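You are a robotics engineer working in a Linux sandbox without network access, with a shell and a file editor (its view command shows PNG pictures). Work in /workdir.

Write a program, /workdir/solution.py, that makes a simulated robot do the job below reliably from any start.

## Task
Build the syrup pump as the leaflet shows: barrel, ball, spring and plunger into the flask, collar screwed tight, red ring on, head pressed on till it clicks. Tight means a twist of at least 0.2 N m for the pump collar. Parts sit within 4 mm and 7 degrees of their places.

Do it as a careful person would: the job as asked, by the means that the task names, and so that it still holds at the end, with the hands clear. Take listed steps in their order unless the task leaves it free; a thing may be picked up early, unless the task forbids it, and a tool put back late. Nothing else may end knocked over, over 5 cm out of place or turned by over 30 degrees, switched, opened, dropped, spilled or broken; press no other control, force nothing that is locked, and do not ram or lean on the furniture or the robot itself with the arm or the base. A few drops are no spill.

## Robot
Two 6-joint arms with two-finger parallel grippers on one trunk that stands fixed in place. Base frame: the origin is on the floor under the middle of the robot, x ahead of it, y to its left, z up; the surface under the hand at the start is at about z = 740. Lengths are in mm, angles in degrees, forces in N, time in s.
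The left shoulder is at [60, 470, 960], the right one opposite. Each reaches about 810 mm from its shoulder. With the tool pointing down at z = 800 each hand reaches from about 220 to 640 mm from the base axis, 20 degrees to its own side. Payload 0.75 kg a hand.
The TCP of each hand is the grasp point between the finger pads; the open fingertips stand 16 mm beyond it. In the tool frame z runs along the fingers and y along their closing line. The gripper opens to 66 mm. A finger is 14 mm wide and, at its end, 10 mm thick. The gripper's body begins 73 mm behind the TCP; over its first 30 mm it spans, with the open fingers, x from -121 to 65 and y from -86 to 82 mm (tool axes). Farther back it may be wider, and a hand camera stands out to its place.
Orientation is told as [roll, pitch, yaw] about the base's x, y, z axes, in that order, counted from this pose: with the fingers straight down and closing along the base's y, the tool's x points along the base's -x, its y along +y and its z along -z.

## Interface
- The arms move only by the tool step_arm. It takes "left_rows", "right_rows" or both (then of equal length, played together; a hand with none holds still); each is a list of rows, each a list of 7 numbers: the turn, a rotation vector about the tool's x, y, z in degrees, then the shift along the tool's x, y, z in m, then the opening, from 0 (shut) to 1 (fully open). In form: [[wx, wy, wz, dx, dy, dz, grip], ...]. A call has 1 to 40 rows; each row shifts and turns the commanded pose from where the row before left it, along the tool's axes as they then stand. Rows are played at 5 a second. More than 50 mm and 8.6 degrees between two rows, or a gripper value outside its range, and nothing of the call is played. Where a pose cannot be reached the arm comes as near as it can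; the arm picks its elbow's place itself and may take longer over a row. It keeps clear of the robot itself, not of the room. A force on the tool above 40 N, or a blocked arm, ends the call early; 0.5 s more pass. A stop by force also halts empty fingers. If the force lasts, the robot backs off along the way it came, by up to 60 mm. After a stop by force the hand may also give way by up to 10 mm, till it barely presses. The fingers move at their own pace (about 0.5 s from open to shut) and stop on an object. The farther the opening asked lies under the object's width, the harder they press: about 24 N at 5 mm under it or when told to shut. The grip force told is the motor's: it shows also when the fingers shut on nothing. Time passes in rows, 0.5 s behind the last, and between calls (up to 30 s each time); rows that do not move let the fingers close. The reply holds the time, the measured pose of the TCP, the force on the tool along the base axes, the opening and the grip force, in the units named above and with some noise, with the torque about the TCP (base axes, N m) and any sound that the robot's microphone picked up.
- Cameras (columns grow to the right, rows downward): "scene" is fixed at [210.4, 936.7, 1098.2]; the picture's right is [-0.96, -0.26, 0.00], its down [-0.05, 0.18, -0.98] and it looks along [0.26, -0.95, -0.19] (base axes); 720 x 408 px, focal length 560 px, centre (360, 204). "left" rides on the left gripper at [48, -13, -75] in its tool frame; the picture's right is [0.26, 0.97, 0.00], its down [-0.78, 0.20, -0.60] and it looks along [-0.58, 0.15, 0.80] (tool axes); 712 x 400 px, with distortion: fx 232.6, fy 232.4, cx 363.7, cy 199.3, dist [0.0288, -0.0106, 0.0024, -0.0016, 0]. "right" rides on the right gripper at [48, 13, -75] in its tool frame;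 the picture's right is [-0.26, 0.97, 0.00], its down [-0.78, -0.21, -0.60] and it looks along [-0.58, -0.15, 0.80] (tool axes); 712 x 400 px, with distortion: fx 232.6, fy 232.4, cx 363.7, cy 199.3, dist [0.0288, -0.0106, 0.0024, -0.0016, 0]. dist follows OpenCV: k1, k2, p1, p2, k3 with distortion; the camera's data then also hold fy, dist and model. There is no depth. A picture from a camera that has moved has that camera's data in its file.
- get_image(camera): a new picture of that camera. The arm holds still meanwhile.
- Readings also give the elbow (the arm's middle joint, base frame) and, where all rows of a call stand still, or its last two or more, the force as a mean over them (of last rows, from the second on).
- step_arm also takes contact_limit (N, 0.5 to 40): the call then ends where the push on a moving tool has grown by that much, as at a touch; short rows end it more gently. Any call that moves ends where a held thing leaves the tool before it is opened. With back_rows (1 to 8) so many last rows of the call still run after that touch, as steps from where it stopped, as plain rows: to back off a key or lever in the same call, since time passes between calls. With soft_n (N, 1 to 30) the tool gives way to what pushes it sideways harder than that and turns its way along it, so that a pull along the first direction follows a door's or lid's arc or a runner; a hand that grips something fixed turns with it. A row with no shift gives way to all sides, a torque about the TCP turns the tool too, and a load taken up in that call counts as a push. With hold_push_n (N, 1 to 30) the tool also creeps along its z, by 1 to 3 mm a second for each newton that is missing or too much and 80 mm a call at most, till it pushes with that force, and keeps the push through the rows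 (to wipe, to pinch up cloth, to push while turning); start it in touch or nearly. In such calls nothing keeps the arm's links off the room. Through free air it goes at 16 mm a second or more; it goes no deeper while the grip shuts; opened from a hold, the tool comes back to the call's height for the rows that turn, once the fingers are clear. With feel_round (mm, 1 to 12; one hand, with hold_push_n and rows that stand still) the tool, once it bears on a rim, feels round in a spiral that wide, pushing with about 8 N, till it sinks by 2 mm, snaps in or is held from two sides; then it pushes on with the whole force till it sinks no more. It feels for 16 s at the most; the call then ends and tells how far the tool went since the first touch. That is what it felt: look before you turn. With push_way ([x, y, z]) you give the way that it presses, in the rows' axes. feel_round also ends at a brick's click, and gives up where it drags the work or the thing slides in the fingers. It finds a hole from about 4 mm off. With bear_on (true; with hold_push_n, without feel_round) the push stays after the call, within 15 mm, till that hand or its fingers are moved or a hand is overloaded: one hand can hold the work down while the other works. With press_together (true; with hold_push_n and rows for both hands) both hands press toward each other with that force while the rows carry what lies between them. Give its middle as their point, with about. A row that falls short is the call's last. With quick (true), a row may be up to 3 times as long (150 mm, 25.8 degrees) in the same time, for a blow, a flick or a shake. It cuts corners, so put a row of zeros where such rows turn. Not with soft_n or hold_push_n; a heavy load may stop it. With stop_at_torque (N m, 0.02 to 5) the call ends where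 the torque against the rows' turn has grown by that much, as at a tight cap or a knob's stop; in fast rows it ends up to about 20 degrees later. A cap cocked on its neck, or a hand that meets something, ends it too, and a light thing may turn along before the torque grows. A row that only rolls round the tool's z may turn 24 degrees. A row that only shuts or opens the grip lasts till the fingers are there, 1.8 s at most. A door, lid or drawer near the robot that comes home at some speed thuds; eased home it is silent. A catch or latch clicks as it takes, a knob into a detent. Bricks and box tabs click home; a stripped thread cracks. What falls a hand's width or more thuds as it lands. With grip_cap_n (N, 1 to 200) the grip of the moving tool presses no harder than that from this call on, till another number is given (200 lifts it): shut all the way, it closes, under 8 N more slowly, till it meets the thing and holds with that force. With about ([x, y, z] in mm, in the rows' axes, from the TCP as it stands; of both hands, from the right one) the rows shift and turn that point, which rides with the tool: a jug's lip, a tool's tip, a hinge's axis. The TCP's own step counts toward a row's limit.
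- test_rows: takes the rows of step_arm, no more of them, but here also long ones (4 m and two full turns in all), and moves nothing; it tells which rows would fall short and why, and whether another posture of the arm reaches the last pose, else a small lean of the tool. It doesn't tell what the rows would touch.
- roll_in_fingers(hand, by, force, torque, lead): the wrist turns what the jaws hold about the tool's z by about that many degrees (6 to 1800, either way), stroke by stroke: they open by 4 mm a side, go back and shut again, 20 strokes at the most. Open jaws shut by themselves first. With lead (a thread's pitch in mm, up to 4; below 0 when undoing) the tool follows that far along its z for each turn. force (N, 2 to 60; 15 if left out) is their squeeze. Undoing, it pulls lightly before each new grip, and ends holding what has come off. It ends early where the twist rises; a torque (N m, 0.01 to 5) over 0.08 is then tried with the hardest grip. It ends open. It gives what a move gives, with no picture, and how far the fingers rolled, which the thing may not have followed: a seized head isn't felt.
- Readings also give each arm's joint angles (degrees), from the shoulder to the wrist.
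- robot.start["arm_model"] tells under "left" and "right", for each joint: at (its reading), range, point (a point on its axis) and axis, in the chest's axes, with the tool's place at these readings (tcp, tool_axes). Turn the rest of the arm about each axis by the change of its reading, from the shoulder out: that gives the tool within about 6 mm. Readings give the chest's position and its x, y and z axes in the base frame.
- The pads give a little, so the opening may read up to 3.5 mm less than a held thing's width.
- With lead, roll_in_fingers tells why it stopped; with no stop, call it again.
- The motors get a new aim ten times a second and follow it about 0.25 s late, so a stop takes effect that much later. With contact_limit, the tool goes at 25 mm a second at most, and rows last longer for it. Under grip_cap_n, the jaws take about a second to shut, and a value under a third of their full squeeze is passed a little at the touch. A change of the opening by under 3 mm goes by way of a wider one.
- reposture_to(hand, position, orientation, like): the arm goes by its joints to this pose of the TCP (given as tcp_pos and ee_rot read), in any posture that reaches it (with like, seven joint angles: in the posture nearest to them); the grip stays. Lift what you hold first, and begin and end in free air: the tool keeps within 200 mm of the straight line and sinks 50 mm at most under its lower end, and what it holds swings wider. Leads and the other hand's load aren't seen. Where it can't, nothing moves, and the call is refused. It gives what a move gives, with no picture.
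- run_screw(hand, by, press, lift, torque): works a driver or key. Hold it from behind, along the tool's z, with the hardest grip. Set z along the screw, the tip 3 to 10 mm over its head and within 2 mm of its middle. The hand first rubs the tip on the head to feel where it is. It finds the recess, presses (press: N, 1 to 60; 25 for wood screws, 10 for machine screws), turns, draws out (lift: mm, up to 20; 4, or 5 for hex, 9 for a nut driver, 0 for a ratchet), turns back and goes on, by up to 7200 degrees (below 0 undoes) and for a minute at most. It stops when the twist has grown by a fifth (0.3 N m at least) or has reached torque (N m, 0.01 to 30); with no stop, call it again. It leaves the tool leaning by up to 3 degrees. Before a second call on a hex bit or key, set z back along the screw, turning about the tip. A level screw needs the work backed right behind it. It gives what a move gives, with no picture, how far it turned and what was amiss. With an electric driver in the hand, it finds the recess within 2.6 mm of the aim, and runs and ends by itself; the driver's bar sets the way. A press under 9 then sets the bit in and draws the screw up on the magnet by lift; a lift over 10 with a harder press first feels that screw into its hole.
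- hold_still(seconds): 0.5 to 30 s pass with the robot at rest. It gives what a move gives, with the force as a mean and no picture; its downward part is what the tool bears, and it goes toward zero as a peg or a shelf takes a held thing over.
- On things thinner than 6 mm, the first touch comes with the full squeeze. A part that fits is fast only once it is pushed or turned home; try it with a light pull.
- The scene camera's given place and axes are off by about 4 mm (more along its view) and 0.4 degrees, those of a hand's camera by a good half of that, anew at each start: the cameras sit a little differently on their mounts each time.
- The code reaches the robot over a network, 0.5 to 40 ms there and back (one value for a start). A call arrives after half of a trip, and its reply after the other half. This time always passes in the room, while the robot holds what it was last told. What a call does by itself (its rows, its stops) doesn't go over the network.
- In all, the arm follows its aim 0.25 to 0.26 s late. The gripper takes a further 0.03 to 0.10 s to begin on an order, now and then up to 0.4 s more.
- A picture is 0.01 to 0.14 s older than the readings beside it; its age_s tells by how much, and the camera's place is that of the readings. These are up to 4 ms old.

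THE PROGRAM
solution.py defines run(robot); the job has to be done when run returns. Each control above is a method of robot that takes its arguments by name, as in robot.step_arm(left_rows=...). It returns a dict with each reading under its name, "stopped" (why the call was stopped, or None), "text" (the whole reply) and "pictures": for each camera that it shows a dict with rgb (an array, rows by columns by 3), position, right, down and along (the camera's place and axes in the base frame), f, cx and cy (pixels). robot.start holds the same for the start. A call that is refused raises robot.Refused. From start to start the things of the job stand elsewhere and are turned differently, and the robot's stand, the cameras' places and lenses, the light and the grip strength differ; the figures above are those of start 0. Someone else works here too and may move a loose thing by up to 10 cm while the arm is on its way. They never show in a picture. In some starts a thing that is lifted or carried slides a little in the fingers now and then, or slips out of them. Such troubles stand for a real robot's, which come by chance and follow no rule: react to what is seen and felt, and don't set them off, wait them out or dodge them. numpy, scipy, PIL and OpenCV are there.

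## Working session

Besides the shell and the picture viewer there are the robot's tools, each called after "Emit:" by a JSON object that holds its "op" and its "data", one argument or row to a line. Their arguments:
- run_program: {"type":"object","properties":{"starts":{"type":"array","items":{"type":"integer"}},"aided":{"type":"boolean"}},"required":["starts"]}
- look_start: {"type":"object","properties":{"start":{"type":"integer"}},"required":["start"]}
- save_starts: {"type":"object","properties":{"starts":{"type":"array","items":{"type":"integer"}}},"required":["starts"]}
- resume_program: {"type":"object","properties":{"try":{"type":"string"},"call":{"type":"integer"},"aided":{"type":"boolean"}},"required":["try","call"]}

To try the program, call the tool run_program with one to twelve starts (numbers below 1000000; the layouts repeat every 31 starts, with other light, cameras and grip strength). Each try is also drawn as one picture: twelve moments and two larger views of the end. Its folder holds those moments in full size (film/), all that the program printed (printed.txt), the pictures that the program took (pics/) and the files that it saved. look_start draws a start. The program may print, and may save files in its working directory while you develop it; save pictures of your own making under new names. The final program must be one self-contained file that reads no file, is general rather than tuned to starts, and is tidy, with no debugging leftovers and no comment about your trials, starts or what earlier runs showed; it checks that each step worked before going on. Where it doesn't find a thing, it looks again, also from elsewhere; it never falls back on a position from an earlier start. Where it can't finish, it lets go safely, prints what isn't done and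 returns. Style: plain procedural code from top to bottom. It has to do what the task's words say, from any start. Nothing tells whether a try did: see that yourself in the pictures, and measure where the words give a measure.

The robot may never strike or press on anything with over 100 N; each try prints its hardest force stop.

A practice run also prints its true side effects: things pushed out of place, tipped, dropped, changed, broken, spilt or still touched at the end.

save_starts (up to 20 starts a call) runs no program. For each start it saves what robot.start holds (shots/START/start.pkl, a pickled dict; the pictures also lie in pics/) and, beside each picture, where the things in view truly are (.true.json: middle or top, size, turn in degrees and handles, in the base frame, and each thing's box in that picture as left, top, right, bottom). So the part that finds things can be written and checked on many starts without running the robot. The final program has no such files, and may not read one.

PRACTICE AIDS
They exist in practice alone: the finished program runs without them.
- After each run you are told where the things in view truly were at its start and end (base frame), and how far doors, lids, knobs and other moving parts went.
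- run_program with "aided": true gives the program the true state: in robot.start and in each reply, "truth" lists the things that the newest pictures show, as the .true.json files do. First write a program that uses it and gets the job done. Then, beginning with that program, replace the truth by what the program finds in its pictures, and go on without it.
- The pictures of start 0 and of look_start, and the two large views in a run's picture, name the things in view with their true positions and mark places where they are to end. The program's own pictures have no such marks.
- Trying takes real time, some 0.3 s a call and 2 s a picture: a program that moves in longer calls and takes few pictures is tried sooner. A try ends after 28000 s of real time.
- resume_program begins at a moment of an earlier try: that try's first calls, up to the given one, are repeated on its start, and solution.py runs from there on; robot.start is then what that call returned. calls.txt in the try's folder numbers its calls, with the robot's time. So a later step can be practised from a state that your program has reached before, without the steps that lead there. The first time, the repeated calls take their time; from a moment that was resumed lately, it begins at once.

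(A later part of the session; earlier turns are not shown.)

```bash
cd /workdir; cat src/20_camera.py src/30_calibrate.py src/40_outline.py
```

```text
# ---------------------------------------------------------------- the hand cameras

LEFT_CAMERA_PLACE = np.array([47.8, -12.7, -74.85])
LEFT_CAMERA_AXES = Rotation.from_matrix(np.array([[0.2558, 0.9667, 0.0], [-0.776, 0.2054, -0.5965],
                                                  [-0.5766, 0.1526, 0.8026]]).T).as_matrix()
PACKING = 8000


def camera_in_tool(hand):
    mirror = np.array([1, SIDE[hand], 1])
    axes = mirror[:, None] * LEFT_CAMERA_AXES * [SIDE[hand], 1, 1]
    mount = STATE[hand]["mount"]
    return LEFT_CAMERA_PLACE * mirror + mount[:3], turn(mount[3:]) @ axes


def camera_pose(hand, q):
    place, axes = true_pose(hand, q)
    offset, twist = camera_in_tool(hand)
    return place + axes @ offset, axes @ twist


def project(view, points, pose=None):
    place, axes = view["pose"] if pose is None else pose
    lens = view["lens"]
    seen = (np.asarray(points, float) - place) @ axes
    depth = np.maximum(seen[..., 2], 0.01)
    x, y = seen[..., 0] / depth, seen[..., 1] / depth
    k1, k2, p1, p2 = lens["dist"][:4]
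    r2 = np.minimum(x * x + y * y, 4.2)
    gain = 1 + k1 * r2 + k2 * r2 * r2
    near = r2 < 4.2
    return np.stack([lens["f"] * (x * gain + near * (2 * p1 * x * y + p2 * (r2 + 2 * x * x))) + lens["cx"],
                     lens["fy"] * (y * gain + near * (p1 * (r2 + 2 * y * y) + 2 * p2 * x * y)) + lens["cy"]], -1)


def rays(view, pixels):
    """Directions of pixels in the camera's own axes."""
    lens = view["lens"]
    pixels = np.asarray(pixels, float)
    a, b = (pixels[..., 0] - lens["cx"]) / lens["f"], (pixels[..., 1] - lens["cy"]) / lens["fy"]
    k1, k2, p1, p2 = lens["dist"][:4]
    x, y = a, b
    for _ in range(8):
        r2 = np.minimum(x * x + y * y, 4.2)
        gain = 1 + k1 * r2 + k2 * r2 * r2
        x, y = (a - 2 * p1 * x * y - p2 * (r2 + 2 * x * x)) / gain, (b - p1 * (r2 + 2 * y * y) - 2 * p2 * x * y) / gain
    return np.stack([x, y, np.ones_like(x)], -1)


def on_plane(pose, directions, height):
    d = directions @ pose[1].T
    return pose[0] + d * ((height - pose[0][2]) / np.minimum(d[..., 2], -1e-3))[..., None]


def packed(image):
    """A picture with values between -4 and 4, in a form that takes little memory."""
    return np.round(image * PACKING).astype(np.int16)


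def sample(image, pixels):
    """The picture's values at these pixels; zero outside it."""
    flat = np.clip(np.asarray(pixels, np.float32).reshape(-1, 2), -9999, 9999)
    padded = np.zeros(((len(flat) // 1024 + 1) * 1024, 2), np.float32)
    padded[:len(flat)] = flat
    values = cv2.remap(image, padded.reshape(-1, 1024, 2), None, cv2.INTER_LINEAR, borderMode=cv2.BORDER_CONSTANT)
    values = values.astype(np.float32) / (PACKING if image.dtype == np.int16 else 1)
    return values.reshape((-1,) + image.shape[2:])[:len(flat)].reshape(np.shape(pixels)[:-1] + image.shape[2:])


def blur(image, sigma):
    return cv2.GaussianBlur(image.astype(np.float32), (0, 0), sigma)


def make_view(hand, picture):
    arm = STATE[hand]
    return {"hand": hand, "rgb": np.array(picture["rgb"], np.uint8), "q": arm["q"].copy(), "width": arm["width"],
            "lens": {key: picture[key] for key in ("f", "fy", "cx", "cy", "dist")}, "pose": camera_pose(hand, arm["q"]),
            "load": solids_of(arm["holds"], arm["in_hand"]) if arm["holds"] else []}


def blank_view(hand):
    """What the hand's camera could see as the fingers stand, in the tool's axes and with no picture."""
    view = make_view(hand, STATE[hand]["first picture"])
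    free_of_fingers(view)
    return dict(view, pose=camera_in_tool(hand))


def look(hand):
    return make_view(hand, STATE["robot"].get_image(camera=hand)["pictures"][hand])


# One finger in the tool's axes, y counted from its pad: the corners of the tip, and the far ends of the
# two long edges that the camera sees. FINGER_PIECES are convex pieces that together cover the finger.
FINGER_EDGES = np.array([[8.77, 0.33, 17.34], [-1.13, -0.08, 16.29], [20.04, 26.13, -39.86], [-28.84, 7.68, -60.23]])
FINGER_PIECES = [np.vstack([FINGER_EDGES, [19, 8, -60]]),
                 np.array([[17.2 + 10.5 * np.cos(a), y, -49 + 10.5 * np.sin(a)]
                           for a in np.radians(np.arange(-90, 91, 30)) for y in (6.5, 27.5)]),
                 np.array([[x, y, z] for x, z in ((19.7, -48), (19.7, -75), (-29, -60), (-29, -72)) for y in (7, 27.5)])]


def on_finger(points, width, side):
    return (points + [0, width / 2, 0]) * [1, side, 1]


def fill_hull(mask, pixels, value):
    corners = cv2.convexHull(np.clip(pixels * 16, -60000, 60000).astype(np.int32))
    cv2.fillConvexPoly(mask, corners, value, shift=4)


def blot_out(mask, view, points, pose):
    """Sets the mask to zero where a camera at this pose sees the hull of the points."""
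    points = points[(points - pose[0]) @ pose[1][:, 2] > 15]
    if len(points) > 2:
        fill_hull(mask, project(view, points, pose), 0)


def blot_out_solids(mask, view, solids, pose):
    for profile, frame in solids:
        rings = carry(frame, profile[:, :1, None] * circle(16) + profile[:, 1:, None] * UP)
        for pair in zip(rings, np.roll(rings, -1, 0)):
            blot_out(mask, view, np.vstack(pair), pose)


def free_of_fingers(view):
    """1 where the picture shows something other than the hand's own fingers and what they hold."""
    if "free" not in view:
        mask, pose = np.ones(view["rgb"].shape[:2], np.uint8), camera_in_tool(view["hand"])
        for side in (-1, 1):
            for piece in FINGER_PIECES:
                fill_hull(mask, project(view, on_finger(piece, view["width"], side), pose), 0)
        blot_out_solids(mask, view, view["load"], pose)
        view["free"] = cv2.erode(mask, np.ones((7, 7)), borderValue=1)
    return view["free"]


def table_colour(view):
    if "white" not in view:
        rows, columns = view["rgb"].shape[:2]
        grid = np.stack(np.meshgrid(np.arange(4, columns, 8), np.arange(4, rows, 8)), -1).reshape(-1, 2)
        x, y, _ = on_plane(view["pose"], rays(view, grid), TABLE_Z).T
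        free = sample(free_of_fingers(view), grid) > 0.5
        table = free & (x > 240) & (x < 740) & (y > -400) & (y < 480)
        colours = sample(view["rgb"], grid[table if table.sum() > 60 else free])
        light = colours.sum(1)
        low, high = np.percentile(light, [82, 96])
        view["white"] = np.median(colours[(light >= low) & (light <= high)], 0) + 0.1
    return view["white"]


def whitened(view):
    return view["rgb"] / table_colour(view)


def step_along(image, pixels, normals, reach, sign=1):
    """Looks along each normal for the steepest rise (sign -1: fall, 0: either). Returns offsets and heights."""
    spots = np.arange(-reach - 1.5, reach + 1.6, 0.5)
    values = sample(image, pixels[:, None] + normals[:, None] * spots[None, :, None])
    rise = values[:, 4:] - values[:, :-4]
    if rise.ndim == 3:
        rise = np.linalg.norm(rise, axis=2) / np.sqrt(3)
    else:
        sign = np.broadcast_to(sign, len(pixels))[:, None]
        rise = np.where(sign == 0, abs(rise), rise * sign)
    rows = np.arange(len(pixels))
    best = (rise[:, 1:-1] * (1 - 0.4 * (spots[3:-3] / reach) ** 2)).argmax(1) + 1
    before, peak, after = rise[rows, best - 1], rise[rows, best], rise[rows, best + 1]
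    fine = np.clip(0.25 * (before - after) / np.minimum(before - 2 * peak + after, -1e-6), -0.5, 0.5)
    return spots[best + 2] + fine, np.where((peak >= before) & (peak >= after), peak, 0)


def normals_of(view, points, tangents, pose=None):
    pixels = project(view, points, pose)
    along = unit(project(view, points + 0.1 * tangents, pose) - pixels)
    return pixels, np.column_stack([-along[:, 1], along[:, 0]])


# ---------------------------------------------------------------- calibration

BOARD_HALF = np.array([160.0, 135.0])
USUAL_FLEX = np.array([0, 0.01, 0.08, 0, 0.05, 0])


def finger_outline(width):
    points, tangents = [], []
    for side in (-1, 1):
        for a, b, shares in ((0, 2, np.linspace(0.08, 0.6, 10)), (1, 0, np.linspace(0.25, 0.75, 4)),
                             (3, 1, np.linspace(0.15, 0.95, 12))):
            edge = FINGER_EDGES[b] - FINGER_EDGES[a]
            points.append(on_finger(FINGER_EDGES[a] + shares[:, None] * edge, width, side))
            tangents.append(np.tile(-side * unit(edge) * [1, side, 1], (len(shares), 1)))
    return np.vstack(points), np.vstack(tangents)


def calibrate_mount(hand, views):
    """Finds how the camera sits on the hand from the outline of the open fingers."""
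    arm = STATE[hand]
    greys = [blur(view["rgb"].mean(2), 0.6) for view in views]
    for reach in (16, 10, 6, 3, 2):
        marks = []
        for view, grey in zip(views, greys):
            points, tangents = finger_outline(view["width"])
            pixels, normals = normals_of(view, points, tangents, camera_in_tool(hand))
            light = np.percentile(grey[:120], 75)
            offsets, heights = step_along(np.minimum(grey, 0.5 * light) if reach > 3 else grey, pixels, normals, reach)
            good = heights > 0.1 * light
            marks.append((view, points[good], (pixels + normals * offsets[:, None])[good], normals[good]))

        def misfit(mount):
            arm["mount"] = mount
            pose = camera_in_tool(hand)
            return np.concatenate([((project(view, points, pose) - seen) * normals).sum(1)
                                   for view, points, seen, normals in marks])

        arm["mount"] = solve(misfit, arm["mount"], [4, 4, 4, 0.35, 0.35, 0.35], max(0.4, reach / 6), 2)[0]


def board_colour(view):
    """True where the picture has the blue-grey of the parts board."""
    white = blur(whitened(view), 1.2) + 0.02
    tint = np.log(white[..., 2] / white[..., 0])
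    return (tint > 0.065) & (tint < 0.3) & (white[..., 1] > 0.3) & (white[..., 1] < 0.95) & (free_of_fingers(view) > 0)


def board_rim(view):
    """Pixels at which the board meets the lighter table, with their outward normals."""
    mask = cv2.morphologyEx(board_colour(view).astype(np.uint8), cv2.MORPH_OPEN, np.ones((5, 5)))
    contours = [c[:, 0].astype(float) for c in cv2.findContours(mask, cv2.RETR_EXTERNAL, cv2.CHAIN_APPROX_NONE)[0]
                if cv2.contourArea(c) > 800]
    if not contours:
        return np.zeros((0, 2)), np.zeros((0, 2))
    pixels = np.vstack([c[::5] for c in contours])
    along = unit(np.vstack([(np.roll(c, -7, 0) - np.roll(c, 7, 0))[::5] for c in contours]))
    normals = np.column_stack([-along[:, 1], along[:, 0]])
    red = blur(whitened(view)[..., 0], 0.7)
    offsets, heights = step_along(red, pixels, normals, 4)
    pixels = pixels + normals * offsets[:, None]
    good = (heights > 0.08) & (sample(red, pixels + 4 * normals) > 1.12 * sample(red, pixels - 4 * normals))
    for way in (-5, 5):
        good &= sample(free_of_fingers(view), pixels + way * normals) > 0.99
    return pixels[good], normals[good]


def rough_board(views):
    xs, ys = np.arange(180, 760, 4.0), np.arange(-460, 240, 4.0)
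    grid = np.stack(np.meshgrid(xs, ys, [BOARD_Z], indexing="ij"), -1)[:, :, 0]
    votes = sum(2 * sample(board_colour(view).astype(np.float32), project(view, grid))
                - sample(free_of_fingers(view), project(view, grid)) for view in views)
    fit = ndimage.uniform_filter(np.clip(votes / 2, -1, 1), (BOARD_HALF / 2).astype(int), mode="constant", cval=-1)
    i, j = np.unravel_index(fit.argmax(), fit.shape)
    return np.array([xs[i], ys[j], 0.0]) if fit.max() > 0.2 else None


def rim_misfit(pose, directions, nudged):
    """How far, in pixels, the seen rim lies off the nearest side of the board."""
    board = STATE["board"]
    axes = about_z(board[2])[:2, :2]
    eye = (pose[0][:2] - board[:2]) @ axes
    rows = np.arange(len(directions))
    spots = (on_plane(pose, directions, BOARD_Z)[:, :2] - board[:2]) @ axes
    outward = (on_plane(pose, nudged, BOARD_Z)[:, :2] - board[:2]) @ axes - spots
    axis = (abs(abs(spots) - BOARD_HALF)).argmin(1)
    side = np.sign(spots[rows, axis])
    facing = side * eye[axis] > BOARD_HALF[axis]
    deeper = (pose[0][2] - TABLE_Z) / (pose[0][2] - BOARD_Z)
    place = eye[axis] + (spots[rows, axis] - eye[axis]) * np.where(facing, deeper, 1)
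    return (side * place - BOARD_HALF[axis]) / np.maximum(side * outward[rows, axis], 0.5)


def calibrate_joints(views):
    """Finds the joints' errors and the board's place that make all views of its rim agree. Returns whether they do."""
    for view in views:
        view["pose"] = camera_pose(view["hand"], view["q"])
    board = rough_board(views)
    if board is None:
        return False
    rims = [(view, rays(view, pixels), rays(view, pixels + normals))
            for view in views for pixels, normals in [board_rim(view)] if len(pixels)]
    spread = np.r_[np.tile([1, 0.7, 0.7, 2.5, 1.5, 2.5, 0.05, 0.1, 0.1, 0.1, 0.5], 2), 100, 100, 10]

    def misfit(x):
        for hand, part in zip(HANDS, (x[:10], x[11:21])):
            STATE[hand]["offsets"], STATE[hand]["flex"] = part[:6], np.r_[0, part[6:], 0] + USUAL_FLEX
        STATE["board"] = board + x[22:]
        return np.concatenate([rim_misfit(camera_pose(view["hand"], view["q"]), seen, nudged)
                               + x[10 if view["hand"] == "left" else 21] for view, seen, nudged in rims])

    x = np.zeros(len(spread))
    for scale in (12, 4, 1.2, 0.5):
        x, errors, _ = solve(misfit, x, spread, scale, 3, max(scale, 1.5))
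    for view in views:
        view["pose"] = camera_pose(view["hand"], view["q"])
    return np.median(abs(errors)) < 1.5


# ---------------------------------------------------------------- fitting outlines to pictures

def hidden_by(solid, points, eye):
    """Whether the solid stands between each point and the eye."""
    profile, (place, axes) = solid
    points, eye = (points - place) @ axes, (eye - place) @ axes
    way = unit(eye - points)
    flat = (way[:, :2] ** 2).sum(1) + 1e-9
    middle = -(points[:, :2] * way[:, :2]).sum(1) / flat
    half = np.sqrt(np.maximum(middle ** 2 - ((points[:, :2] ** 2).sum(1) - profile[:, 0].max() ** 2) / flat, 0))
    ends = np.sort(([profile[:, 1].min(), profile[:, 1].max()] - points[:, 2:]) / (way[:, 2:] + 1e-9), 1)
    first = np.maximum(np.maximum(middle - half, ends[:, 0]), 0)
    last = np.minimum(np.minimum(middle + half, ends[:, 1]), np.linalg.norm(eye - points, axis=1))
    hidden = last > first
    if not hidden.any():
        return hidden
    steps = first[hidden, None] + (last - first)[hidden, None] * np.linspace(0.02, 0.98, 25)
    spots = points[hidden, None] + way[hidden, None] * steps[..., None]
    hidden[hidden] = inside_profile(profile, np.hypot(spots[..., 0], spots[..., 1]), spots[..., 2]).any(1)
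    return hidden


def solid_edges(solid, eye, spacing):
    """Points, tangents and outward directions on those rims and contours of a solid that face the eye."""
    profile, pose = solid
    eye = (eye - pose[0]) @ pose[1]
    steps = np.roll(profile, -1, 0) - profile
    along = unit(steps)
    normals = along[:, ::-1] * [1, -1]
    far = np.hypot(*eye[:2]) + 1e-6
    level = (normals * (profile - [0, eye[2]])).sum(1)
    rows = []
    for k, (r, z) in enumerate(profile):
        if r > 0.01:
            count = int(2 * np.pi * r / spacing) + 6
            angles = (np.arange(count) + 0.5) * 2 * np.pi / count
            before, after = (normals[j, 0] * far * np.cos(angles) > level[j] for j in (k - 1, k))
            convex = normals[k - 1] @ along[k] < 0
            sharp = along[k - 1] @ along[k] < 0.8
            lift = unit(normals[k - 1] + normals[k])
            rows += [(r, z, a, *lift, 0, 0, 1) for a in angles[((before ^ after) & convex) | (before & after & sharp)]]
        if abs(level[k]) < normals[k, 0] * far:
            count = int(np.linalg.norm(steps[k]) / spacing + 0.7)
            angle = np.arccos(level[k] / (normals[k, 0] * far))
            rows += [(*(profile[k] + (j + 0.5) / count * steps[k]), side * angle, *normals[k], *along[k], 0)
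                     for j in range(count) for side in (-1, 1)]
    r, z, angle, lift_r, lift_z, along_r, along_z, round_about = np.array(rows).reshape(-1, 8).T[..., None]
    angle = angle + np.arctan2(eye[1], eye[0])
    out = np.hstack([np.cos(angle), np.sin(angle), 0 * angle])
    return (carry(pose, r * out + z * UP), (along_r * out + along_z * UP + round_about * np.cross(UP, out)) @ pose[1].T,
            (lift_r * out + lift_z * UP) @ pose[1].T)


def edges_seen(view, solids, blockers=(), spacing=2.5, anywhere=False):
    """Points and tangents on the edges that this view shows of the solids; spacing is in pixels.

    With anywhere, edges outside the picture or behind the fingers are kept.
    """
    eye = view["pose"][0]
    step = spacing * max(np.linalg.norm(eye - solids[0][1][0]), 80) / view["lens"]["f"]
    points, tangents, lifts = (np.vstack(part) for part in zip(*[solid_edges(solid, eye, step) for solid in solids]))
    seen = (sample(free_of_fingers(view), project(view, points)) > 0.99) | anywhere
    for solid in [*solids, *blockers]:
        seen[seen] = ~hidden_by(solid, (points + 0.15 * lifts)[seen], eye)
    return points[seen], tangents[seen]


def edge_picture(view):
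    """The picture on a scale on which steps in dark and in light places count alike."""
    if "edges" not in view:
        view["edges"] = packed(blur(np.sqrt(np.minimum(whitened(view), 9) + 0.02), 0.6))
    return view["edges"]


def fit_pose(views, solids_at, spread, reaches=(5, 3, 2, 1.5), start=None, blockers=(), looseness=0.3):
    """Moves solids till their edges lie on those in the pictures.

    solids_at(x) gives the solids for unknowns x, which are expected at zero give or take their spread.
    Each camera may be off its place by about looseness. Returns x, the share of edges met and x's covariance.
    """
    size = len(spread)
    spread = np.r_[spread, [looseness] * 3 * len(views)]
    x = np.r_[np.zeros(size) if start is None else start, np.zeros(3 * len(views))]
    for reach in reaches:
        marks, wanted, solids = [], 0, solids_at(x[:size])
        for k, view in enumerate(views):
            pose = moved(view["pose"], x[size + 3 * k:][:3])
            points, tangents = edges_seen(view, solids, blockers)
            wanted += len(points)
            if len(points):
                pixels, normals = normals_of(view, points, tangents, pose)
                offsets, heights = step_along(edge_picture(view), pixels, normals, reach)
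                owners = np.argmin([abs(distance_to(solid, points)) for solid in solids], 0)
                for j, (_, frame) in enumerate(solids):
                    good = (heights > 0.02) & (owners == j)
                    marks.append((k, j, (points[good] - frame[0]) @ frame[1],
                                  (pixels + normals * offsets[:, None])[good], normals[good]))
        if wanted < 10:
            return x[:size], 0.0, np.diag(spread[:size] ** 2)

        def misfit(x):
            solids = solids_at(x[:size])
            return np.concatenate([((project(views[k], carry(solids[j][1], local) - x[size + 3 * k:][:3]) - seen)
                                    * normals).sum(1) for k, j, local, seen, normals in marks])

        x, errors, covariance = solve(misfit, x, spread, reach / 4, 1, max(reach / 2, 1))
    return x[:size], (abs(errors) < 0.7).sum() / wanted, covariance[:size, :size]


def nudged(pose, x, pivot):
    """The pose shifted by x[:3] and turned by x[3:6] about the point of its axis at the height pivot."""
    axes = turn(x[3:6]) @ pose[1]
    return pose[0] + x[:3] + pivot * (pose[1] - axes)[:, 2], axes


def slopes_of(view):
    return [cv2.Sobel(edge_picture(view), cv2.CV_32F, *order, scale=1 / (8 * PACKING)) for order in ((1, 0), (0, 1))]


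def edge_field(view, sigma, pixels):
    """At each pixel the direction of its edge (as a doubled angle, shorter if faint) and whether it can be seen."""
    step = int(sigma)
    if sigma not in view:
        across, down = slopes_of(view)
        field = np.dstack([(across * across - down * down).mean(2), (2 * across * down).mean(2)])
        slope = np.sqrt(np.linalg.norm(field, axis=2, keepdims=True))
        free = free_of_fingers(view)[..., None]
        view[sigma] = packed(blur(np.dstack([free * field / (slope * (slope + 0.015) + 1e-9), free]), sigma)[::step, ::step])
    return sample(view[sigma], pixels / step)


def agreement(views, edges_of, shifts, sigma):
    """For each shift, how well the pictures bear out the edges that edges_of(view) gives: 0 not at all, 1 fully."""
    votes, count = np.zeros(len(shifts)), 20.0
    for view in views:
        points, tangents = edges_of(view)
        if len(points):
            x, y = normals_of(view, points, tangents)[1].T
            field = edge_field(view, sigma, project(view, points + shifts[:, None]))
            votes, count = votes + field[..., 0] @ (x * x - y * y) + field[..., 1] @ (2 * x * y), count + field[..., 2].sum(1)
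    return votes / count


def shifts_within(reach, step):
    """A grid of shifts; reach is how far it goes along each axis."""
    lines = [step * np.arange(-int(limit / step), int(limit / step) + 1) for limit in reach]
    return np.stack(np.meshgrid(*lines, indexing="ij"), -1).reshape(-1, 3)


def coil_edges(pose, count):
    """Points and tangents that run round the spring as its coils do."""
    angles, heights = 2.4 * np.arange(count), np.linspace(1, 29, count)
    outward = np.column_stack([np.cos(angles), np.sin(angles), 0 * angles])
    return carry(pose, 7 * outward + np.outer(heights, UP)), np.cross(UP, outward) @ pose[1].T


def best_shift(views, solids, shifts, sigma, blockers=(), toll=0.0):
    """The agreement at the shift of the solids that the pictures bear out best, less a toll a mm, and that shift."""
    def edges_of(view):
        points, tangents = edges_seen(view, solids, blockers, 2 * sigma, True)
        if solids[0][0] is SHAPES["spring"][0][0]:
            return [np.vstack(pair) for pair in zip((points, tangents), coil_edges(solids[0][1], len(points)))]
        return points, tangents

    scores = agreement(views, edges_of, shifts, sigma) - toll * np.linalg.norm(shifts, axis=1)
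    return scores.max(), shifts[scores.argmax()]
```

```bash
cd /workdir; cat src/50_room.py src/55_travel.py
```

```text
# ---------------------------------------------------------------- keeping clear of things

HOLDERS = ((105, 5, 13, 8), (105, -75, 8, 45), (20, 40, 4.5, 11), (-100, 5, 4.5, 11), (-100, -75, 6.5, 12))
LEAFLET_HALF_WIDTH, LEAFLET_DEPTH, LEAFLET_HEIGHT = 210.0, 198.0, 267.0
LEAFLET_SLOPE = np.array([0.5, 0.0, 0.866])
STAND_FRONT, STAND_TOP, TABLE_FRONT = 190.0, 850.0, 220.0


def box_points(low, high, spacing):
    lines = [np.linspace(a, b, int((b - a) / spacing) + 2) for a, b in zip(low, high)]
    grid = np.stack(np.meshgrid(*lines), -1).reshape(-1, 3)
    return grid[((grid == low) | (grid == high)).any(1)]


def finger_points():
    points = []
    for z in (17, 13, 8, 2, -5, -13, -22, -31, -40, -50, -62, -73):
        low = np.interp(z, [-60, 17], [-29, -1.5])
        high = np.interp(z, [-73, -58, -43, -38, 17], [20, 28, 28, 20, 9])
        inner, outer = np.interp(z, [-60, 17], [7, 0]), np.interp(z, [-40, 17], [27.5, 4])
        points += [(x, y, z) for x in np.linspace(low, high, 3 if z > 0 else 4) for y in (inner, outer)]
    return np.array(points)


FINGER_POINTS = finger_points()
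BODY_POINTS = np.vstack([box_points((-29, -80, -106), (24, 80, -74), 18), box_points((-116, -30, -130), (-70, 30, -92), 20),
                         box_points((-28, -28, -215), (28, 28, -120), 28)])
CAMERA_POINTS = box_points((42, -23, -93), (63, -4, -73), 11)


def board_pose():
    return np.r_[STATE["board"][:2], BOARD_Z], about_z(STATE["board"][2])


def past_board_edge(points):
    place, axes = board_pose()
    return (abs(((points - place) @ axes)[..., :2]) - BOARD_HALF).max(-1)


def floor_under(points):
    return np.where(past_board_edge(points) < 0, BOARD_Z, TABLE_Z)


def holders():
    return [rod(*carry(board_pose(), [(x, y, 0), (x, y, height)]), radius) for x, y, radius, height in HOLDERS]


def standing_solids(but=()):
    return holders() + [solid for name, pose in STATE["things"].items() if name not in but
                        for solid in solids_of(name, pose)]


def leaflet_distance(points):
    if STATE["leaflet"] is None:
        return np.full(len(points), 100.0)
    place, axes = STATE["leaflet"]
    x, y, z = ((points - place) @ axes).T
    front = z * LEAFLET_SLOPE[0] - x * LEAFLET_SLOPE[2]
    return np.max([front, abs(y) - LEAFLET_HALF_WIDTH, z - LEAFLET_HEIGHT, x - LEAFLET_DEPTH], 0)


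def floor_distance(points):
    return np.minimum(points[:, 2] - TABLE_Z, np.maximum(points[:, 2] - BOARD_Z, past_board_edge(points)))


def gap_to(solids, points, radii=0.0, enough=30.0):
    """The least distance from balls round these points to the solids, as far as it is under enough."""
    radii = np.broadcast_to(radii, len(points))
    for solid in solids:
        profile, (place, axes) = solid
        middle = profile[:, 1].max() / 2
        near = np.linalg.norm(points - place - middle * axes[:, 2], axis=1) - radii \
            < np.hypot(profile[:, 0].max(), middle) + enough
        if near.any():
            enough = min(enough, (distance_to(solid, points[near]) - radii[near]).min())
    return enough


def hand_points(hand, width):
    """Balls that cover the hand, the fingers' first, in the tool's axes, with their radii."""
    fingers = np.vstack([on_finger(FINGER_POINTS, width, side) for side in (-1, 1)])
    body = np.vstack([BODY_POINTS, CAMERA_POINTS * [1, SIDE[hand], 1]])
    return np.vstack([fingers, body]), np.repeat([0.0, 3.0], [len(fingers), len(body)])


def arm_points(hand, q, width):
    """Balls that cover the hand and the forearm, with their radii."""
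    elbow, wrist, axes, _ = links(hand, q + joint_error(hand, q))
    points, radii = hand_points(hand, width)
    points = carry((wrist + WRIST_TO_TCP * axes[:, 2], axes), points)
    return np.vstack([points, np.linspace(wrist, elbow, 9)]), np.r_[radii, np.full(9, 40.0)]


def arm_gaps(hand, q, width, solids, load=None):
    """How far the arm, with the points of its load, is from the things, and how far from the table."""
    points, radii = arm_points(hand, q, width)
    if load is not None:
        points, radii = np.vstack([points, carry(true_pose(hand, q), load)]), np.r_[radii, np.zeros(len(load))]
    stand = np.maximum(points[:, 0] - STAND_FRONT, points[:, 2] - STAND_TOP)
    room = (np.minimum(leaflet_distance(points) - np.where(radii > 0, 8, 2), stand) - radii).min()
    return gap_to(solids, points, radii, min(room, 30.0)), (floor_distance(points) - radii).min()


# ---------------------------------------------------------------- getting about

PARK = np.array([18.0, -12.0, 112.0, 0.0, 81.0, 18.0])
REST = np.array([0.0, -18.0, 106.0, 0.0, 92.0, 0.0])


def reachable(hand, pose, margin=0.0):
    """The readings for this pose, or None where the arm can't take it."""
    q = joints_for(hand, *pose)
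    return q if joint_margin(q) > margin else None


def posture_cost(q):
    """Low for readings that are far from the joints' limits."""
    return max(14 - joint_margin(q), 0) / 6 + abs(q[3]) / 150 + abs(q[5]) / 150


def load_of(hand):
    """Points, in the tool's axes, on what the hand holds."""
    arm = STATE[hand]
    return surface_points(solids_of(arm["holds"], arm["in_hand"]), 12) if arm["holds"] else None


def is_clear(hand, path, width, solids, load=None, things=6.0, table=4.0):
    for q in path:
        if joint_margin(q) < -3:
            return False
        to_things, to_table = arm_gaps(hand, q, width, solids, load)
        if to_things < things or to_table < table:
            return False
    return True


def plan_way(hand, start, goal, width, solids, load):
    """The stops of a move by the joints that keeps clear of everything, or None."""
    def leg(a, b, wide):
        path = joint_path(hand, a, b, 14)
        places = np.array([forward(hand, q)[0] for q in path])
        margins = np.min([0.3 * np.linalg.norm(places - place, axis=1) + gap for place, gap in ends], 0)
        return all(is_clear(hand, [q], width, solids, load, margin, margin)
                   for q, margin in zip(path, np.minimum(margins, wide)))

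    def lifted(q, wide):
        place, axes = forward(hand, q)
        stops = [q + k * np.array([0, -1, bend, 0, 0, 0]) for bend in (0, 0.7, -0.7) for k in (3, 7, 13, 22, 34)]
        stops += [inverse(hand, place + length * way, axes) for length in (35, 80) for way in (UP, -axes[:, 2])]
        return [q] + [stop for stop in stops if leg(q, stop, wide)]

    ends = [(forward(hand, q)[0], min(*arm_gaps(hand, q, width, solids, load), 12) - 4) for q in (start, goal)]
    for wide in (22, 9) if ends[1][1] > -3 else ():
        if leg(start, goal, wide):
            return [goal]
        outs, backs = lifted(start, wide), lifted(goal, wide)
        for i, j in sorted(np.ndindex(len(outs), len(backs)),
                           key=lambda pair: abs(outs[pair[0]] - start).sum() + abs(backs[pair[1]] - goal).sum()):
            if leg(outs[i], backs[j], wide):
                return [outs[i]] * (i > 0) + [backs[j]] + [goal] * (j > 0)
    return None


def travel(hand, goal):
    """Takes the arm through free air to these readings."""
    arm = STATE[hand]
    if arm["rows"] > 70:
        renew_command(hand)
    stops = plan_way(hand, arm["q"], goal, arm["width"], standing_solids(), load_of(hand))
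    if stops is None:
        raise Trouble(f"the {hand} arm finds no clear way")
    legs = zip([arm["q"]] + stops, stops)
    stopped = follow(hand, [q for a, b in legs for q in joint_path(hand, a, b, 25 if arm["holds"] else 35)])
    if not stopped and abs(arm["q"] - goal).max() > 3:
        lose_command(hand)
        stopped = "it fell short"
    if stopped:
        raise Trouble(f"the {hand} arm was stopped on its way: {stopped}")


def park(hand):
    if abs(STATE[hand]["q"] - PARK).max() > 3:
        travel(hand, PARK)


def way_out(hand, tool, width, solids, load=None):
    """The straight shift that best takes the hand from this pose into free air, after the room it has on the way."""
    level = unit(np.cross(UP, tool[1][:, 1]))
    ways = [UP, -tool[1][:, 2]] + [unit(rise * UP + side * level) for rise in (2, 0.8, 0.2) for side in (-1, 1)]
    found = []
    for rank, way in enumerate(ways):
        room = 4.0
        for length in range(7, 100, 7):
            q = reachable(hand, moved(tool, length * way), -1)
            if q is None:
                break
            gap = min(arm_gaps(hand, q, width, solids, load))
            room = min(room, gap)
            if length > 30 and gap > 12:
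                found.append((room - 0.05 * rank, length * way))
                break
        if found and found[-1][0] > 3.5:
            break
    return best_of(found)[0] if found else (-1.0, 15 * UP)


def back_off(hand):
    """Takes the hand straight out from among the things."""
    arm, tool = STATE[hand], tool_pose(hand)
    solids, load = standing_solids(), load_of(hand)
    if min(arm_gaps(hand, arm["q"], arm["width"], solids, load)) < 12:
        move_straight(hand, moved(tool, way_out(hand, tool, arm["width"], solids, load)[1]), 5)


def reach_in(hand, tool, width):
    """Brings the open fingers straight in to this pose."""
    arm = STATE[hand]
    shift = way_out(hand, tool, width, standing_solids())[1]
    if arm["grip"] > width:
        set_grip(hand, width)
    travel(hand, joints_for(hand, *moved(tool, shift)))
    if arm["grip"] < width:
        set_grip(hand, width)
    move_straight(hand, moved(tool, 9 * unit(shift)), 5)
    if settle(hand, moved(tool, 9 * unit(shift)), level=1.5, height=4, tries=4)[2] > -6:
        move_straight(hand, tool, 2)
        if np.linalg.norm(settle(hand, tool, level=1.5, height=1.8)) < 4.5:
            return
    raise Trouble(f"something is in the way of the {hand} hand")


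def two_looks(hand, tool, solids, blockers):
    """Two views of the solids from near this pose of the tool, as full and as far apart as can be."""
    arm, blank = STATE[hand], blank_view(hand)
    middle = np.mean([carry(pose, (0, 0, profile[:, 1].max())) for profile, pose in solids], 0)
    stands = []
    for shift in np.vstack([radius * circle(12) + lift * UP for radius, lift in ((38, 0), (34, 24), (16, 10), (45, 60))]):
        q = reachable(hand, moved(tool, shift), 1)
        if q is not None and is_clear(hand, [q], arm["width"], standing_solids(), load_of(hand), 8, 8):
            view = dict(blank, pose=camera_pose(hand, q))
            stands.append((len(edges_seen(view, solids, blockers)[0]), q, view["pose"][0] - middle))
    if not stands:
        raise Trouble(f"the {hand} hand has no room to look")
    most = best_of(stands)[0][0] + 1
    pairs = [((min(a[0], b[0]) + 0.3 * (a[0] + b[0])) / most + angle_between(a[2], b[2]) / 35, a[1], b[1])
             for a in stands for b in stands]
    views = []
    for q in sorted(best_of(pairs)[0][1:], key=lambda q: -forward(hand, q)[0][2]):
        travel(hand, q)
        views.append(look(hand))
    return views


def look_from(hand, eye, target):
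    """A view of the target with the camera at eye, or None if the arm can't get there."""
    arm, blank = STATE[hand], blank_view(hand)
    camera, options = blank["pose"][0], []
    for angle in range(0, 360, 15):
        for tilt in (-35, -20, 0, 20, 40):
            axes = about_z(angle) @ about_y(180 - tilt)
            way = unit(target - eye) @ axes
            aside = angle_between(way, (0, 0, 55) - camera)
            q = reachable(hand, (eye - axes @ camera, axes), 2) if aside < 22 else None
            cone = carry((camera + 200 * way, frame_on(way)), 22 * circle(6))
            if q is not None and sample(blank["free"], project(blank, cone)).min() > 0.99:
                options.append((aside / 10 + posture_cost(q) + abs(q - arm["q"]).max() / 100, q))
    for _, q in cheapest_first(options):
        if is_clear(hand, [q], arm["width"], standing_solids(), load_of(hand), 12, 12) \
                and plan_way(hand, arm["q"], q, arm["width"], standing_solids(), load_of(hand)):
            travel(hand, q)
            return look(hand)
    return None
```

```bash
cd /workdir; cat src/60_grasp.py; cat src/70_handle.py
```

```text
# ---------------------------------------------------------------- choosing grips

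# Where on its axis a part may be pinched: the height, its width there and what speaks against it.
PINCHES = {"barrel": ((108, 23.5, 0), (122, 23.5, 0.5), (88, 23.5, 1), (48, 8, 3), (25, 8, 5), (9, 8, 8)),
           "ball": ((6, 12, 0),), "spring": ((22, 15.2, 0), (8, 15.2, 0.3), (15, 15.2, 1.5)),
           "plunger": ((60, 10, 0), (42, 10, 2)), "collar": ((10, 43, 0),), "ring": ((6.5, 22, 0),),
           "head": ((22, 32, 0), (5, 22, 2))}
PAD = np.array([3.0, 0.0, 9.0])

# Heights of a part's lower end over the flask's foot: where it belongs, where it first meets the pump,
# and the span in which it may be let go.
SEAT = {"barrel": 15, "ball": 86, "spring": 99, "plunger": 129, "collar": 136, "ring": 156.3, "head": 190}
ENTRY = {"barrel": 150, "ball": 153, "spring": 153, "plunger": 153, "collar": 203.3, "ring": 203.3, "head": 203.3}
LET_GO = {"barrel": (25, 71), "ball": (151, 161), "spring": (135, 147), "plunger": (131, 141), "collar": (143, 145),
          "ring": (159, 189), "head": (194, 198)}
UNFASTENED = {"collar": 8, "head": 6}

# The ways to set a part down: which of its own directions points down, and what speaks against it.
SET_DOWN = {"barrel": [((1, 0, -0.065), 0)], "ball": [((0, 0, -1), 0)], "spring": [((0, 0, -1), 0), ((1, 0, 0), 3)],
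            "plunger": [((0, 0, -1), 0), ((1, 0, 0.055), 5)], "collar": [((0, 0, -1), 0), ((1, 0, 0), 7)],
            "ring": [((0, 0, -1), 0), ((1, 0, 0), 7)],
            "head": [((0, 0, -1), 0), ((0.2, 0.96, -0.2), 6), ((0.2, -0.96, -0.2), 6), ((0, 1, 0.12), 9), ((0, -1, 0.12), 9),
                     ((-0.7, 0.7, -0.25), 12), ((-0.7, -0.7, -0.25), 12), ((0, 0, 1), 25)]}
BOTH_REACH = np.array([345.0, 20.0, 0.0])


def resting(name, down, angle):
    """The part's pose with its middle over the origin, lying on a floor at height zero."""
    axes = about_z(angle) @ frame_on(-np.array(down, float)).T
    place = -HEIGHT[name] / 2 * axes[:, 2]
    return np.r_[place[:2], -(SURFACE[name] @ axes[2]).min()], axes


def on_pump(height, angle=0.0):
    return STATE["things"]["flask"][0] + height * UP, about_z(angle)


def pump_solids(but=()):
    """The flask and what shows of the parts already on it."""
    return [solid for name in ["flask"] + STATE["built"] if name in STATE["things"] and name not in but
            for solid in solids_of(name, STATE["things"][name])]


def in_front_of(name):
    """What may hide a part; of the pump, also the dark inside of the barrel."""
    bore = [rod(on_pump(90)[0], on_pump(151)[0], 9)] if "barrel" in STATE["built"] else []
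    return standing_solids(but=(name,)) + bore


def tool_for(pose, in_hand):
    """The tool's pose that gives the held part this pose."""
    axes = pose[1] @ in_hand[1].T
    return pose[0] - axes @ in_hand[0], axes


def lean_of(in_hand):
    """The angle from the fingers to the held part's axis: 0 as when taken from straight above,
    more than 0 with the camera on the upper side."""
    axis = in_hand[1][:, 2]
    return np.degrees(np.arctan2(axis[0], -axis[2]))


def ways_held(name, in_hand):
    """The poses in the hand that come to the same for this part; a round part's x points away from the hand."""
    if name == "head":
        return [in_hand]
    ways, axis = [], in_hand[1][:, 2]
    if name == "ball":
        uprights = [about_y(-lean) @ -UP for lean in (0, -12, 12, -24, 24)]
    else:
        uprights = [axis, -axis] if name in ("spring", "ring") else [axis]
    for z in uprights:
        x = unit(np.cross([0, 1, 0], z))
        x = x if x[2] >= 0 else -x
        ways.append((middle_of(name, in_hand) - HEIGHT[name] / 2 * z, np.column_stack([x, np.cross(z, x), z])))
    return ways


def let_go_height(name, in_hand, width):
    """How low the part can be brought before the fingers come too near the pump; None if that is too high."""
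    points, radii = (np.concatenate(part) for part in zip(*[hand_points("left", width + more) for more in (0, 12)]))
    for height in np.arange(LET_GO[name][0], LET_GO[name][1] + 1, 2):
        if gap_to(pump_solids(), carry(tool_for(on_pump(height), in_hand), points), radii, 3) > 1.8:
            return height
    return None


def way_onto_pump(name, in_hand, width, margin):
    """How the left hand best brings the part on: (cost, pose in the hand, heading, height to let go), or None."""
    options = []
    for way in ways_held(name, in_hand):
        height = let_go_height(name, way, width) if -52 < lean_of(way) < 125 else None
        for angle in range(0, 360, 15) if height else ():
            path = [reachable("left", tool_for(on_pump(z, angle), way), margin) for z in (height, ENTRY[name] + 16)]
            if path[0] is not None and path[1] is not None and abs(path[0] - path[1]).max() < 60:
                cost = max(map(posture_cost, path)) + (abs(lean_of(way)) / 25 if name != "barrel" else 0)
                options.append((cost, way, angle, height, path))
    others = standing_solids(but=["flask", name] + STATE["built"])
    for *plan, path in cheapest_first(options)[:20]:
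        if is_clear("left", path, width + 12, others, None, 2 + margin, 2 + margin) \
                and is_clear("left", path, width + 12, pump_solids(), None, 1, 1):
            return plan
    return None


def ways_down(name, in_hand):
    """The ways to set the held part down, each as (cost, pose in the hand, which of its directions points down)."""
    ways = []
    for way in ways_held(name, in_hand):
        for down, cost in SET_DOWN[name]:
            tool = tool_for(resting(name, down, 0), way)
            tilt, points = angle_between(tool[1][:, 2], -UP), carry(tool, hand_points("left", 40)[0])
            if tilt < 56 and points[:, 2].min() > -4 and points[2 * len(FINGER_POINTS):, 2].min() > 5:
                ways.append((cost + tilt / 15 + 6 * abs(tool[1][2, 1]), way, down))
    return ways


def grip_options(hand, name, pose, pinch):
    """Tool poses within reach that would pinch the part across its axis, each after its cost."""
    height, width, against = pinch
    axis, centre = pose[1][:, 2], carry(pose, (0, 0, height))
    level = unit(np.cross(UP, axis) + 1e-6 * heading(bearing(centre - shoulder(hand)) + 90))
    tips = np.vstack([on_finger(FINGER_POINTS[:18], width + 9, side) for side in (-1, 1)])
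    options = []
    for around in range(0, 360, 10):
        across = turn(around * axis) @ level
        if abs(across[2]) > 0.55:
            continue
        down = unit(across[2] * across - UP)
        for tilt in range(-60, 61, 5):
            along = turn(tilt * across) @ down
            axes = np.column_stack([np.cross(across, along), across, along])
            place = centre - axes @ PAD
            short = max(1.5 - floor_distance(carry((place, axes), tips)).min(), 0) / -along[2]
            q = reachable(hand, (place - short * along, axes)) if short < 5.6 else None
            if q is not None:
                cost = against + abs(tilt) / 12 + 8 * abs(across[2]) + short / 3 + posture_cost(q)
                options.append((cost, (place - short * along, axes)))
    return options


def grip_gap(hand, name, pose, tool, width, opening):
    """The room that a grip, and the way straight in to it, leave to other things; 0 if it can't be done."""
    others, own = standing_solids(but=(name,)), solids_of(name, pose)

    def room(stops):
        least = np.inf
        for shift, apart in stops:
            q = reachable(hand, moved(tool, shift), -1)
            if q is None:
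                return 0
            to_things, to_table = arm_gaps(hand, q, apart, others)
            points, radii = arm_points(hand, q, apart)
            least = min(least, to_things, 2 * (floor_distance(points) - radii)[2 * len(FINGER_POINTS):].min(),
                        past_board_edge(points[points[:, 2] < BOARD_Z + 1]).min(initial=30))
            if least < 1.5 or to_table < 1 or gap_to(own, points, radii, 4) < min((apart - width) / 2 - 1, 2):
                return 0
        return least

    at_part = room([(0, opening), (0, width)])
    return at_part and min(at_part, max(room([(length * way, opening) for length in (12, 24, 40)])
                                        for way in (UP, -tool[1][:, 2])))


def cost_onward(hand, name, in_hand, width, detour):
    """What it still takes to get a part held like this onto the pump; detour is the cost of setting it down first."""
    plan = way_onto_pump(name, in_hand, width, 5) if hand == "left" else None
    return plan[0] if plan else detour + min([way[0] for way in ways_down(name, in_hand)], default=np.inf)


def choose_grip(name, pose, detour, like=None):
    """The best grip on the part, or None. With like, an earlier choice, one near to that is preferred."""
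    options = []
    for hand in HANDS if detour < np.inf else ("left",):
        for pinch in PINCHES[name]:
            for cost, tool in grip_options(hand, name, pose, pinch):
                if like:
                    cost += 2 * (hand != like["hand"]) + min(np.linalg.norm(turn_of(tool[1].T @ like["tool"][1])) / 12, 2)
                options.append((cost + (detour if hand == "right" else 0), cost, hand, tool, pinch))
    best, onward = {"cost": np.inf}, {}
    for least, cost, hand, tool, (height, width, _) in cheapest_first(options):
        if least >= best["cost"]:
            break
        in_hand = relative(tool, pose)
        key = hand, height, round(lean_of(in_hand) / 5), round(in_hand[1][1, 0] * 4) * (name == "head")
        if key not in onward:
            onward[key] = cost_onward(hand, name, in_hand, width, detour)
        for opening, narrow in ((width + 9, 2), (min(width + 16, FULL_OPEN), 0)):
            gap = grip_gap(hand, name, pose, tool, width, opening) if cost + onward[key] < best["cost"] else 0
            if not gap:
                break
            total = cost + onward[key] + narrow + max(14 - gap, 0) / 2.5 + 2 * max(4 - gap, 0)
            if total < best["cost"]:
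                best = {"cost": total, "hand": hand, "tool": tool, "pinch": (height, width), "opening": opening, "gap": gap}
    return best if best["cost"] < np.inf else None


def push_from(name, way, length):
    """The hand and the tool's pose from which shut fingers can best shove the part this way, or None."""
    pose, others, options = STATE["things"][name], standing_solids(but=(name,)), []
    centre = carry(pose, (0, 0, PINCHES[name][0][0]))
    for hand, tilt, angle in [(hand, tilt, angle) for hand in HANDS for tilt in range(0, 57, 14) for angle in range(0, 360, 30)]:
        axes = about_z(bearing(centre - shoulder(hand))) @ about_y(180 - tilt) @ about_z(angle)
        points = hand_points(hand, 0)[0] @ axes.T
        place = np.r_[centre[:2], floor_under(centre) + 3] - points[points[:, 2].argmin()]
        while gap_to(solids_of(name, pose), place + points) < 7:
            place = place - 3 * way
        path = [reachable(hand, (place + share * (length + 7) * way, axes)) for share in (0, 0.33, 0.67, 1)]
        if all(q is not None for q in path) and is_clear(hand, path, 0, others, None, 3, 2):
            options.append((tilt / 15 + posture_cost(path[0]) + 2 * abs(way @ axes[:, 1]), hand, (place, axes)))
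    return next(((hand, tool) for _, hand, tool in cheapest_first(options)
                 if way_out(hand, tool, 0, standing_solids())[0] > 2), None)


def choose_shove(name, detour):
    """How to shove a part that can't be gripped to where it can: the hand, the tool's first pose and the shift."""
    pose, others, options = STATE["things"][name], standing_solids(but=(name,)), []
    points = carry(pose, SURFACE[name][::10])
    for length in (30, 55):
        for way in circle(12):
            swept = np.vstack([points + share * length * way for share in (0.33, 0.67, 1)])
            free = min(gap_to(others, swept), leaflet_distance(swept).min(), floor_distance(swept).min() + 2) > 0
            push = free and swept[:, 0].min() > TABLE_FRONT + 20 and push_from(name, way, length)
            grip = push and choose_grip(name, moved(pose, length * way), detour)
            if grip:
                options.append((grip["cost"], *push, length * way))
        if options:
            return cheapest_first(options)[0][1:]
    raise Trouble(f"there is no way to get at the {name}")


def free_spots():
    """Places on the table and the board with room round them, each after its cost."""
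    spots = BOTH_REACH + shifts_within((105, 165, 0), 15) + [30, 0, 0]
    spots[:, 2] = floor_under(spots)
    room = np.min([distance_to(solid, spots + 5 * UP) for solid in standing_solids()], 0)
    costs = np.linalg.norm((spots - BOTH_REACH)[:, :2], axis=1) / 50 + np.maximum(75 - room, 0) / 12
    return cheapest_first([(cost, spot) for cost, spot in zip(costs, spots) if abs(past_board_edge(spot)) > 18])


def choose_place(hand):
    """Where the hand best sets its part down for the left hand to take: (the part's pose, its pose in the hand)."""
    arm = STATE[hand]
    name, width, spots, options = arm["holds"], arm["pinch"][1], free_spots()[:180], []
    for cost, way, down in ways_down(name, arm["in_hand"]):
        for angle in range(0, 360, 20):
            rest = resting(name, down, angle)
            for more, spot in spots:
                q = reachable(hand, tool_for(moved(rest, spot), way), 2)
                if q is not None:
                    options.append((cost + more + posture_cost(q), moved(rest, spot), way, down))
    found = []
    for cost, pose, way, down in cheapest_first(options):
        if found and cost + 3 > cheapest_first(found)[0][0]:
            break
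        tried = [other for _, other, _, side in found if side == down]
        if len(tried) > 4 or any(np.linalg.norm(pose[0] - other[0]) < 40 and np.trace(pose[1].T @ other[1]) > 2 for other in tried):
            continue
        points, tool = carry(pose, SURFACE[name][::20]), tool_for(pose, way)
        edge = past_board_edge(points)
        if (edge.max() < -5 or edge.min() > 12) and gap_to(standing_solids(), points) > 20 \
                and grip_gap(hand, name, moved(pose, 5 * UP), moved(tool, 5 * UP), width, width + 12) > 6:
            grip = choose_grip(name, pose, np.inf)
            found.append((cost + (grip["cost"] if grip else 30), pose, way, down))
    if not found:
        raise Trouble(f"there is no place to set the {name} down")
    return cheapest_first(found)[0][1:3]


# ---------------------------------------------------------------- taking and setting down

def grips(hand, width):
    """Whether the fingers are shut on something of this width."""
    return width - 4.5 < STATE[hand]["width"] < width + 3


def squared_up(in_hand, height):
    """The part's pose in the hand once the fingers have centred it between them."""
    axis = in_hand[1][:, 2]
    pose = nudged(in_hand, np.r_[0, 0, 0, np.degrees(np.cross(axis, unit(axis * [1, 0, 1])))], height)
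    return moved(pose, -carry(pose, (0, 0, height)) * [0, 1, 0])


def shove(name, detour):
    """Shoves a part that can't be gripped where it lies."""
    hand, tool, shift = choose_shove(name, detour)
    park(OTHER[hand])
    reach_in(hand, tool, 0)
    STATE["things"][name] = moved(STATE["things"][name], shift)
    move_straight(hand, moved(tool, shift + 7 * unit(shift)), 2)
    move_straight(hand, moved(tool, shift), 2)
    back_off(hand)


def take(name, detour):
    """Has a close look at the part and picks it up, with whichever hand does it better."""
    things = STATE["things"]
    grip = choose_grip(name, things[name], detour)
    if grip is None:
        sight_part(name, views_round(middle_of(name, things[name]), 70, 160))
        grip = choose_grip(name, things[name], detour)
    for _ in range(3):
        if grip is None:
            return shove(name, detour)
        hand, looked_from = grip["hand"], grip["tool"]
        park(OTHER[hand])
        set_grip(hand, FULL_OPEN)
        views = two_looks(hand, moved(looked_from, 45 * UP), solids_of(name, things[name]), standing_solids(but=(name,)))
        pose = sight_part(name, views)
        grip = choose_grip(name, things[name], detour, grip)
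        if grip and grip["hand"] == hand and np.linalg.norm(grip["tool"][0] - looked_from[0]) < 30 \
                and np.trace(grip["tool"][1].T @ looked_from[1]) > 2.6:
            break
    else:
        raise Trouble(f"the looks at the {name} do not agree")
    arm, (height, width) = STATE[hand], grip["pinch"]
    reach_in(hand, moved(grip["tool"], pose[0] - things[name][0]), grip["opening"])
    in_hand = squared_up(relative(tool_pose(hand), pose), height)
    set_grip(hand, 0)
    if not grips(hand, width):
        set_grip(hand, grip["opening"])
        raise Trouble(f"the fingers missed the {name}")
    del things[name]
    STATE["ruled_out"].clear()
    arm.update(holds=name, in_hand=in_hand, pinch=grip["pinch"])
    move_straight(hand, moved(tool_pose(hand), 22 * UP), 4)
    back_off(hand)
    sight_load(hand, [look(hand)])


def let_go(hand, pose):
    """Opens the fingers on a part that is to stay at this pose, and backs off."""
    arm = STATE[hand]
    STATE["things"][arm["holds"]], arm["holds"] = pose, None
    set_grip(hand, arm["pinch"][1] + 12)
    back_off(hand)


def put_down(hand):
    """Sets the held part down where the left hand can take it well."""
    arm = STATE[hand]
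    park(OTHER[hand])
    name, (pose, in_hand) = arm["holds"], choose_place(hand)
    hold_as(hand, in_hand)
    travel(hand, joints_for(hand, *tool_for(moved(pose, 25 * UP), in_hand)))
    sight_load(hand, [look(hand)])
    if np.trace(arm["in_hand"][1].T @ in_hand[1]) < 2.95:
        raise Trouble(f"the {name} has turned in the fingers")
    tool = tool_for(pose, arm["in_hand"])
    move_straight(hand, moved(tool, 7 * UP), 4)
    settle(hand, moved(tool, 7 * UP), level=1.5, height=2, tries=3)
    for depth in (2, 5, 8, 11):
        move_straight(hand, moved(tool, -depth * UP), 1.2)
        if tool_pose(hand)[0][2] > tool[0][2] - depth + 2.5:
            break
    play(hand, [bearing_down(hand, arm["q"], 0)])
    if not grips(hand, arm["pinch"][1]) or tool_pose(hand)[0][2] > tool[0][2] + 7:
        raise Trouble(f"the {name} did not come down on the table")
    let_go(hand, pose)


def hold_as(hand, in_hand):
    """Takes another of the poses that come to the same for the held part."""
    arm = STATE[hand]
    pinched = carry(arm["in_hand"], (0, 0, arm["pinch"][0]))
    arm["in_hand"], arm["pinch"] = in_hand, ((pinched - in_hand[0]) @ in_hand[1][:, 2], arm["pinch"][1])


def regain():
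    """After a mishap: notes what has left the fingers, and takes both hands into free air."""
    for hand in HANDS:
        arm = STATE[hand]
        name = arm["holds"]
        if name and not grips(hand, arm["pinch"][1]):
            print(f"the {name} has slipped out of the fingers")
            place, arm["holds"] = middle_of(name, chain(tool_pose(hand), arm["in_hand"])), None
            lose_sight_of(name, place)
            if np.linalg.norm((place - on_pump(0)[0])[:2]) < 12:
                STATE["things"][name], STATE["unchecked"] = on_pump(SEAT[name]), [name]
        if not arm["holds"] and arm["grip"] == 0:
            set_grip(hand, arm["width"] + 14)
        try:
            back_off(hand)
        except Trouble as trouble:
            print(trouble)
```

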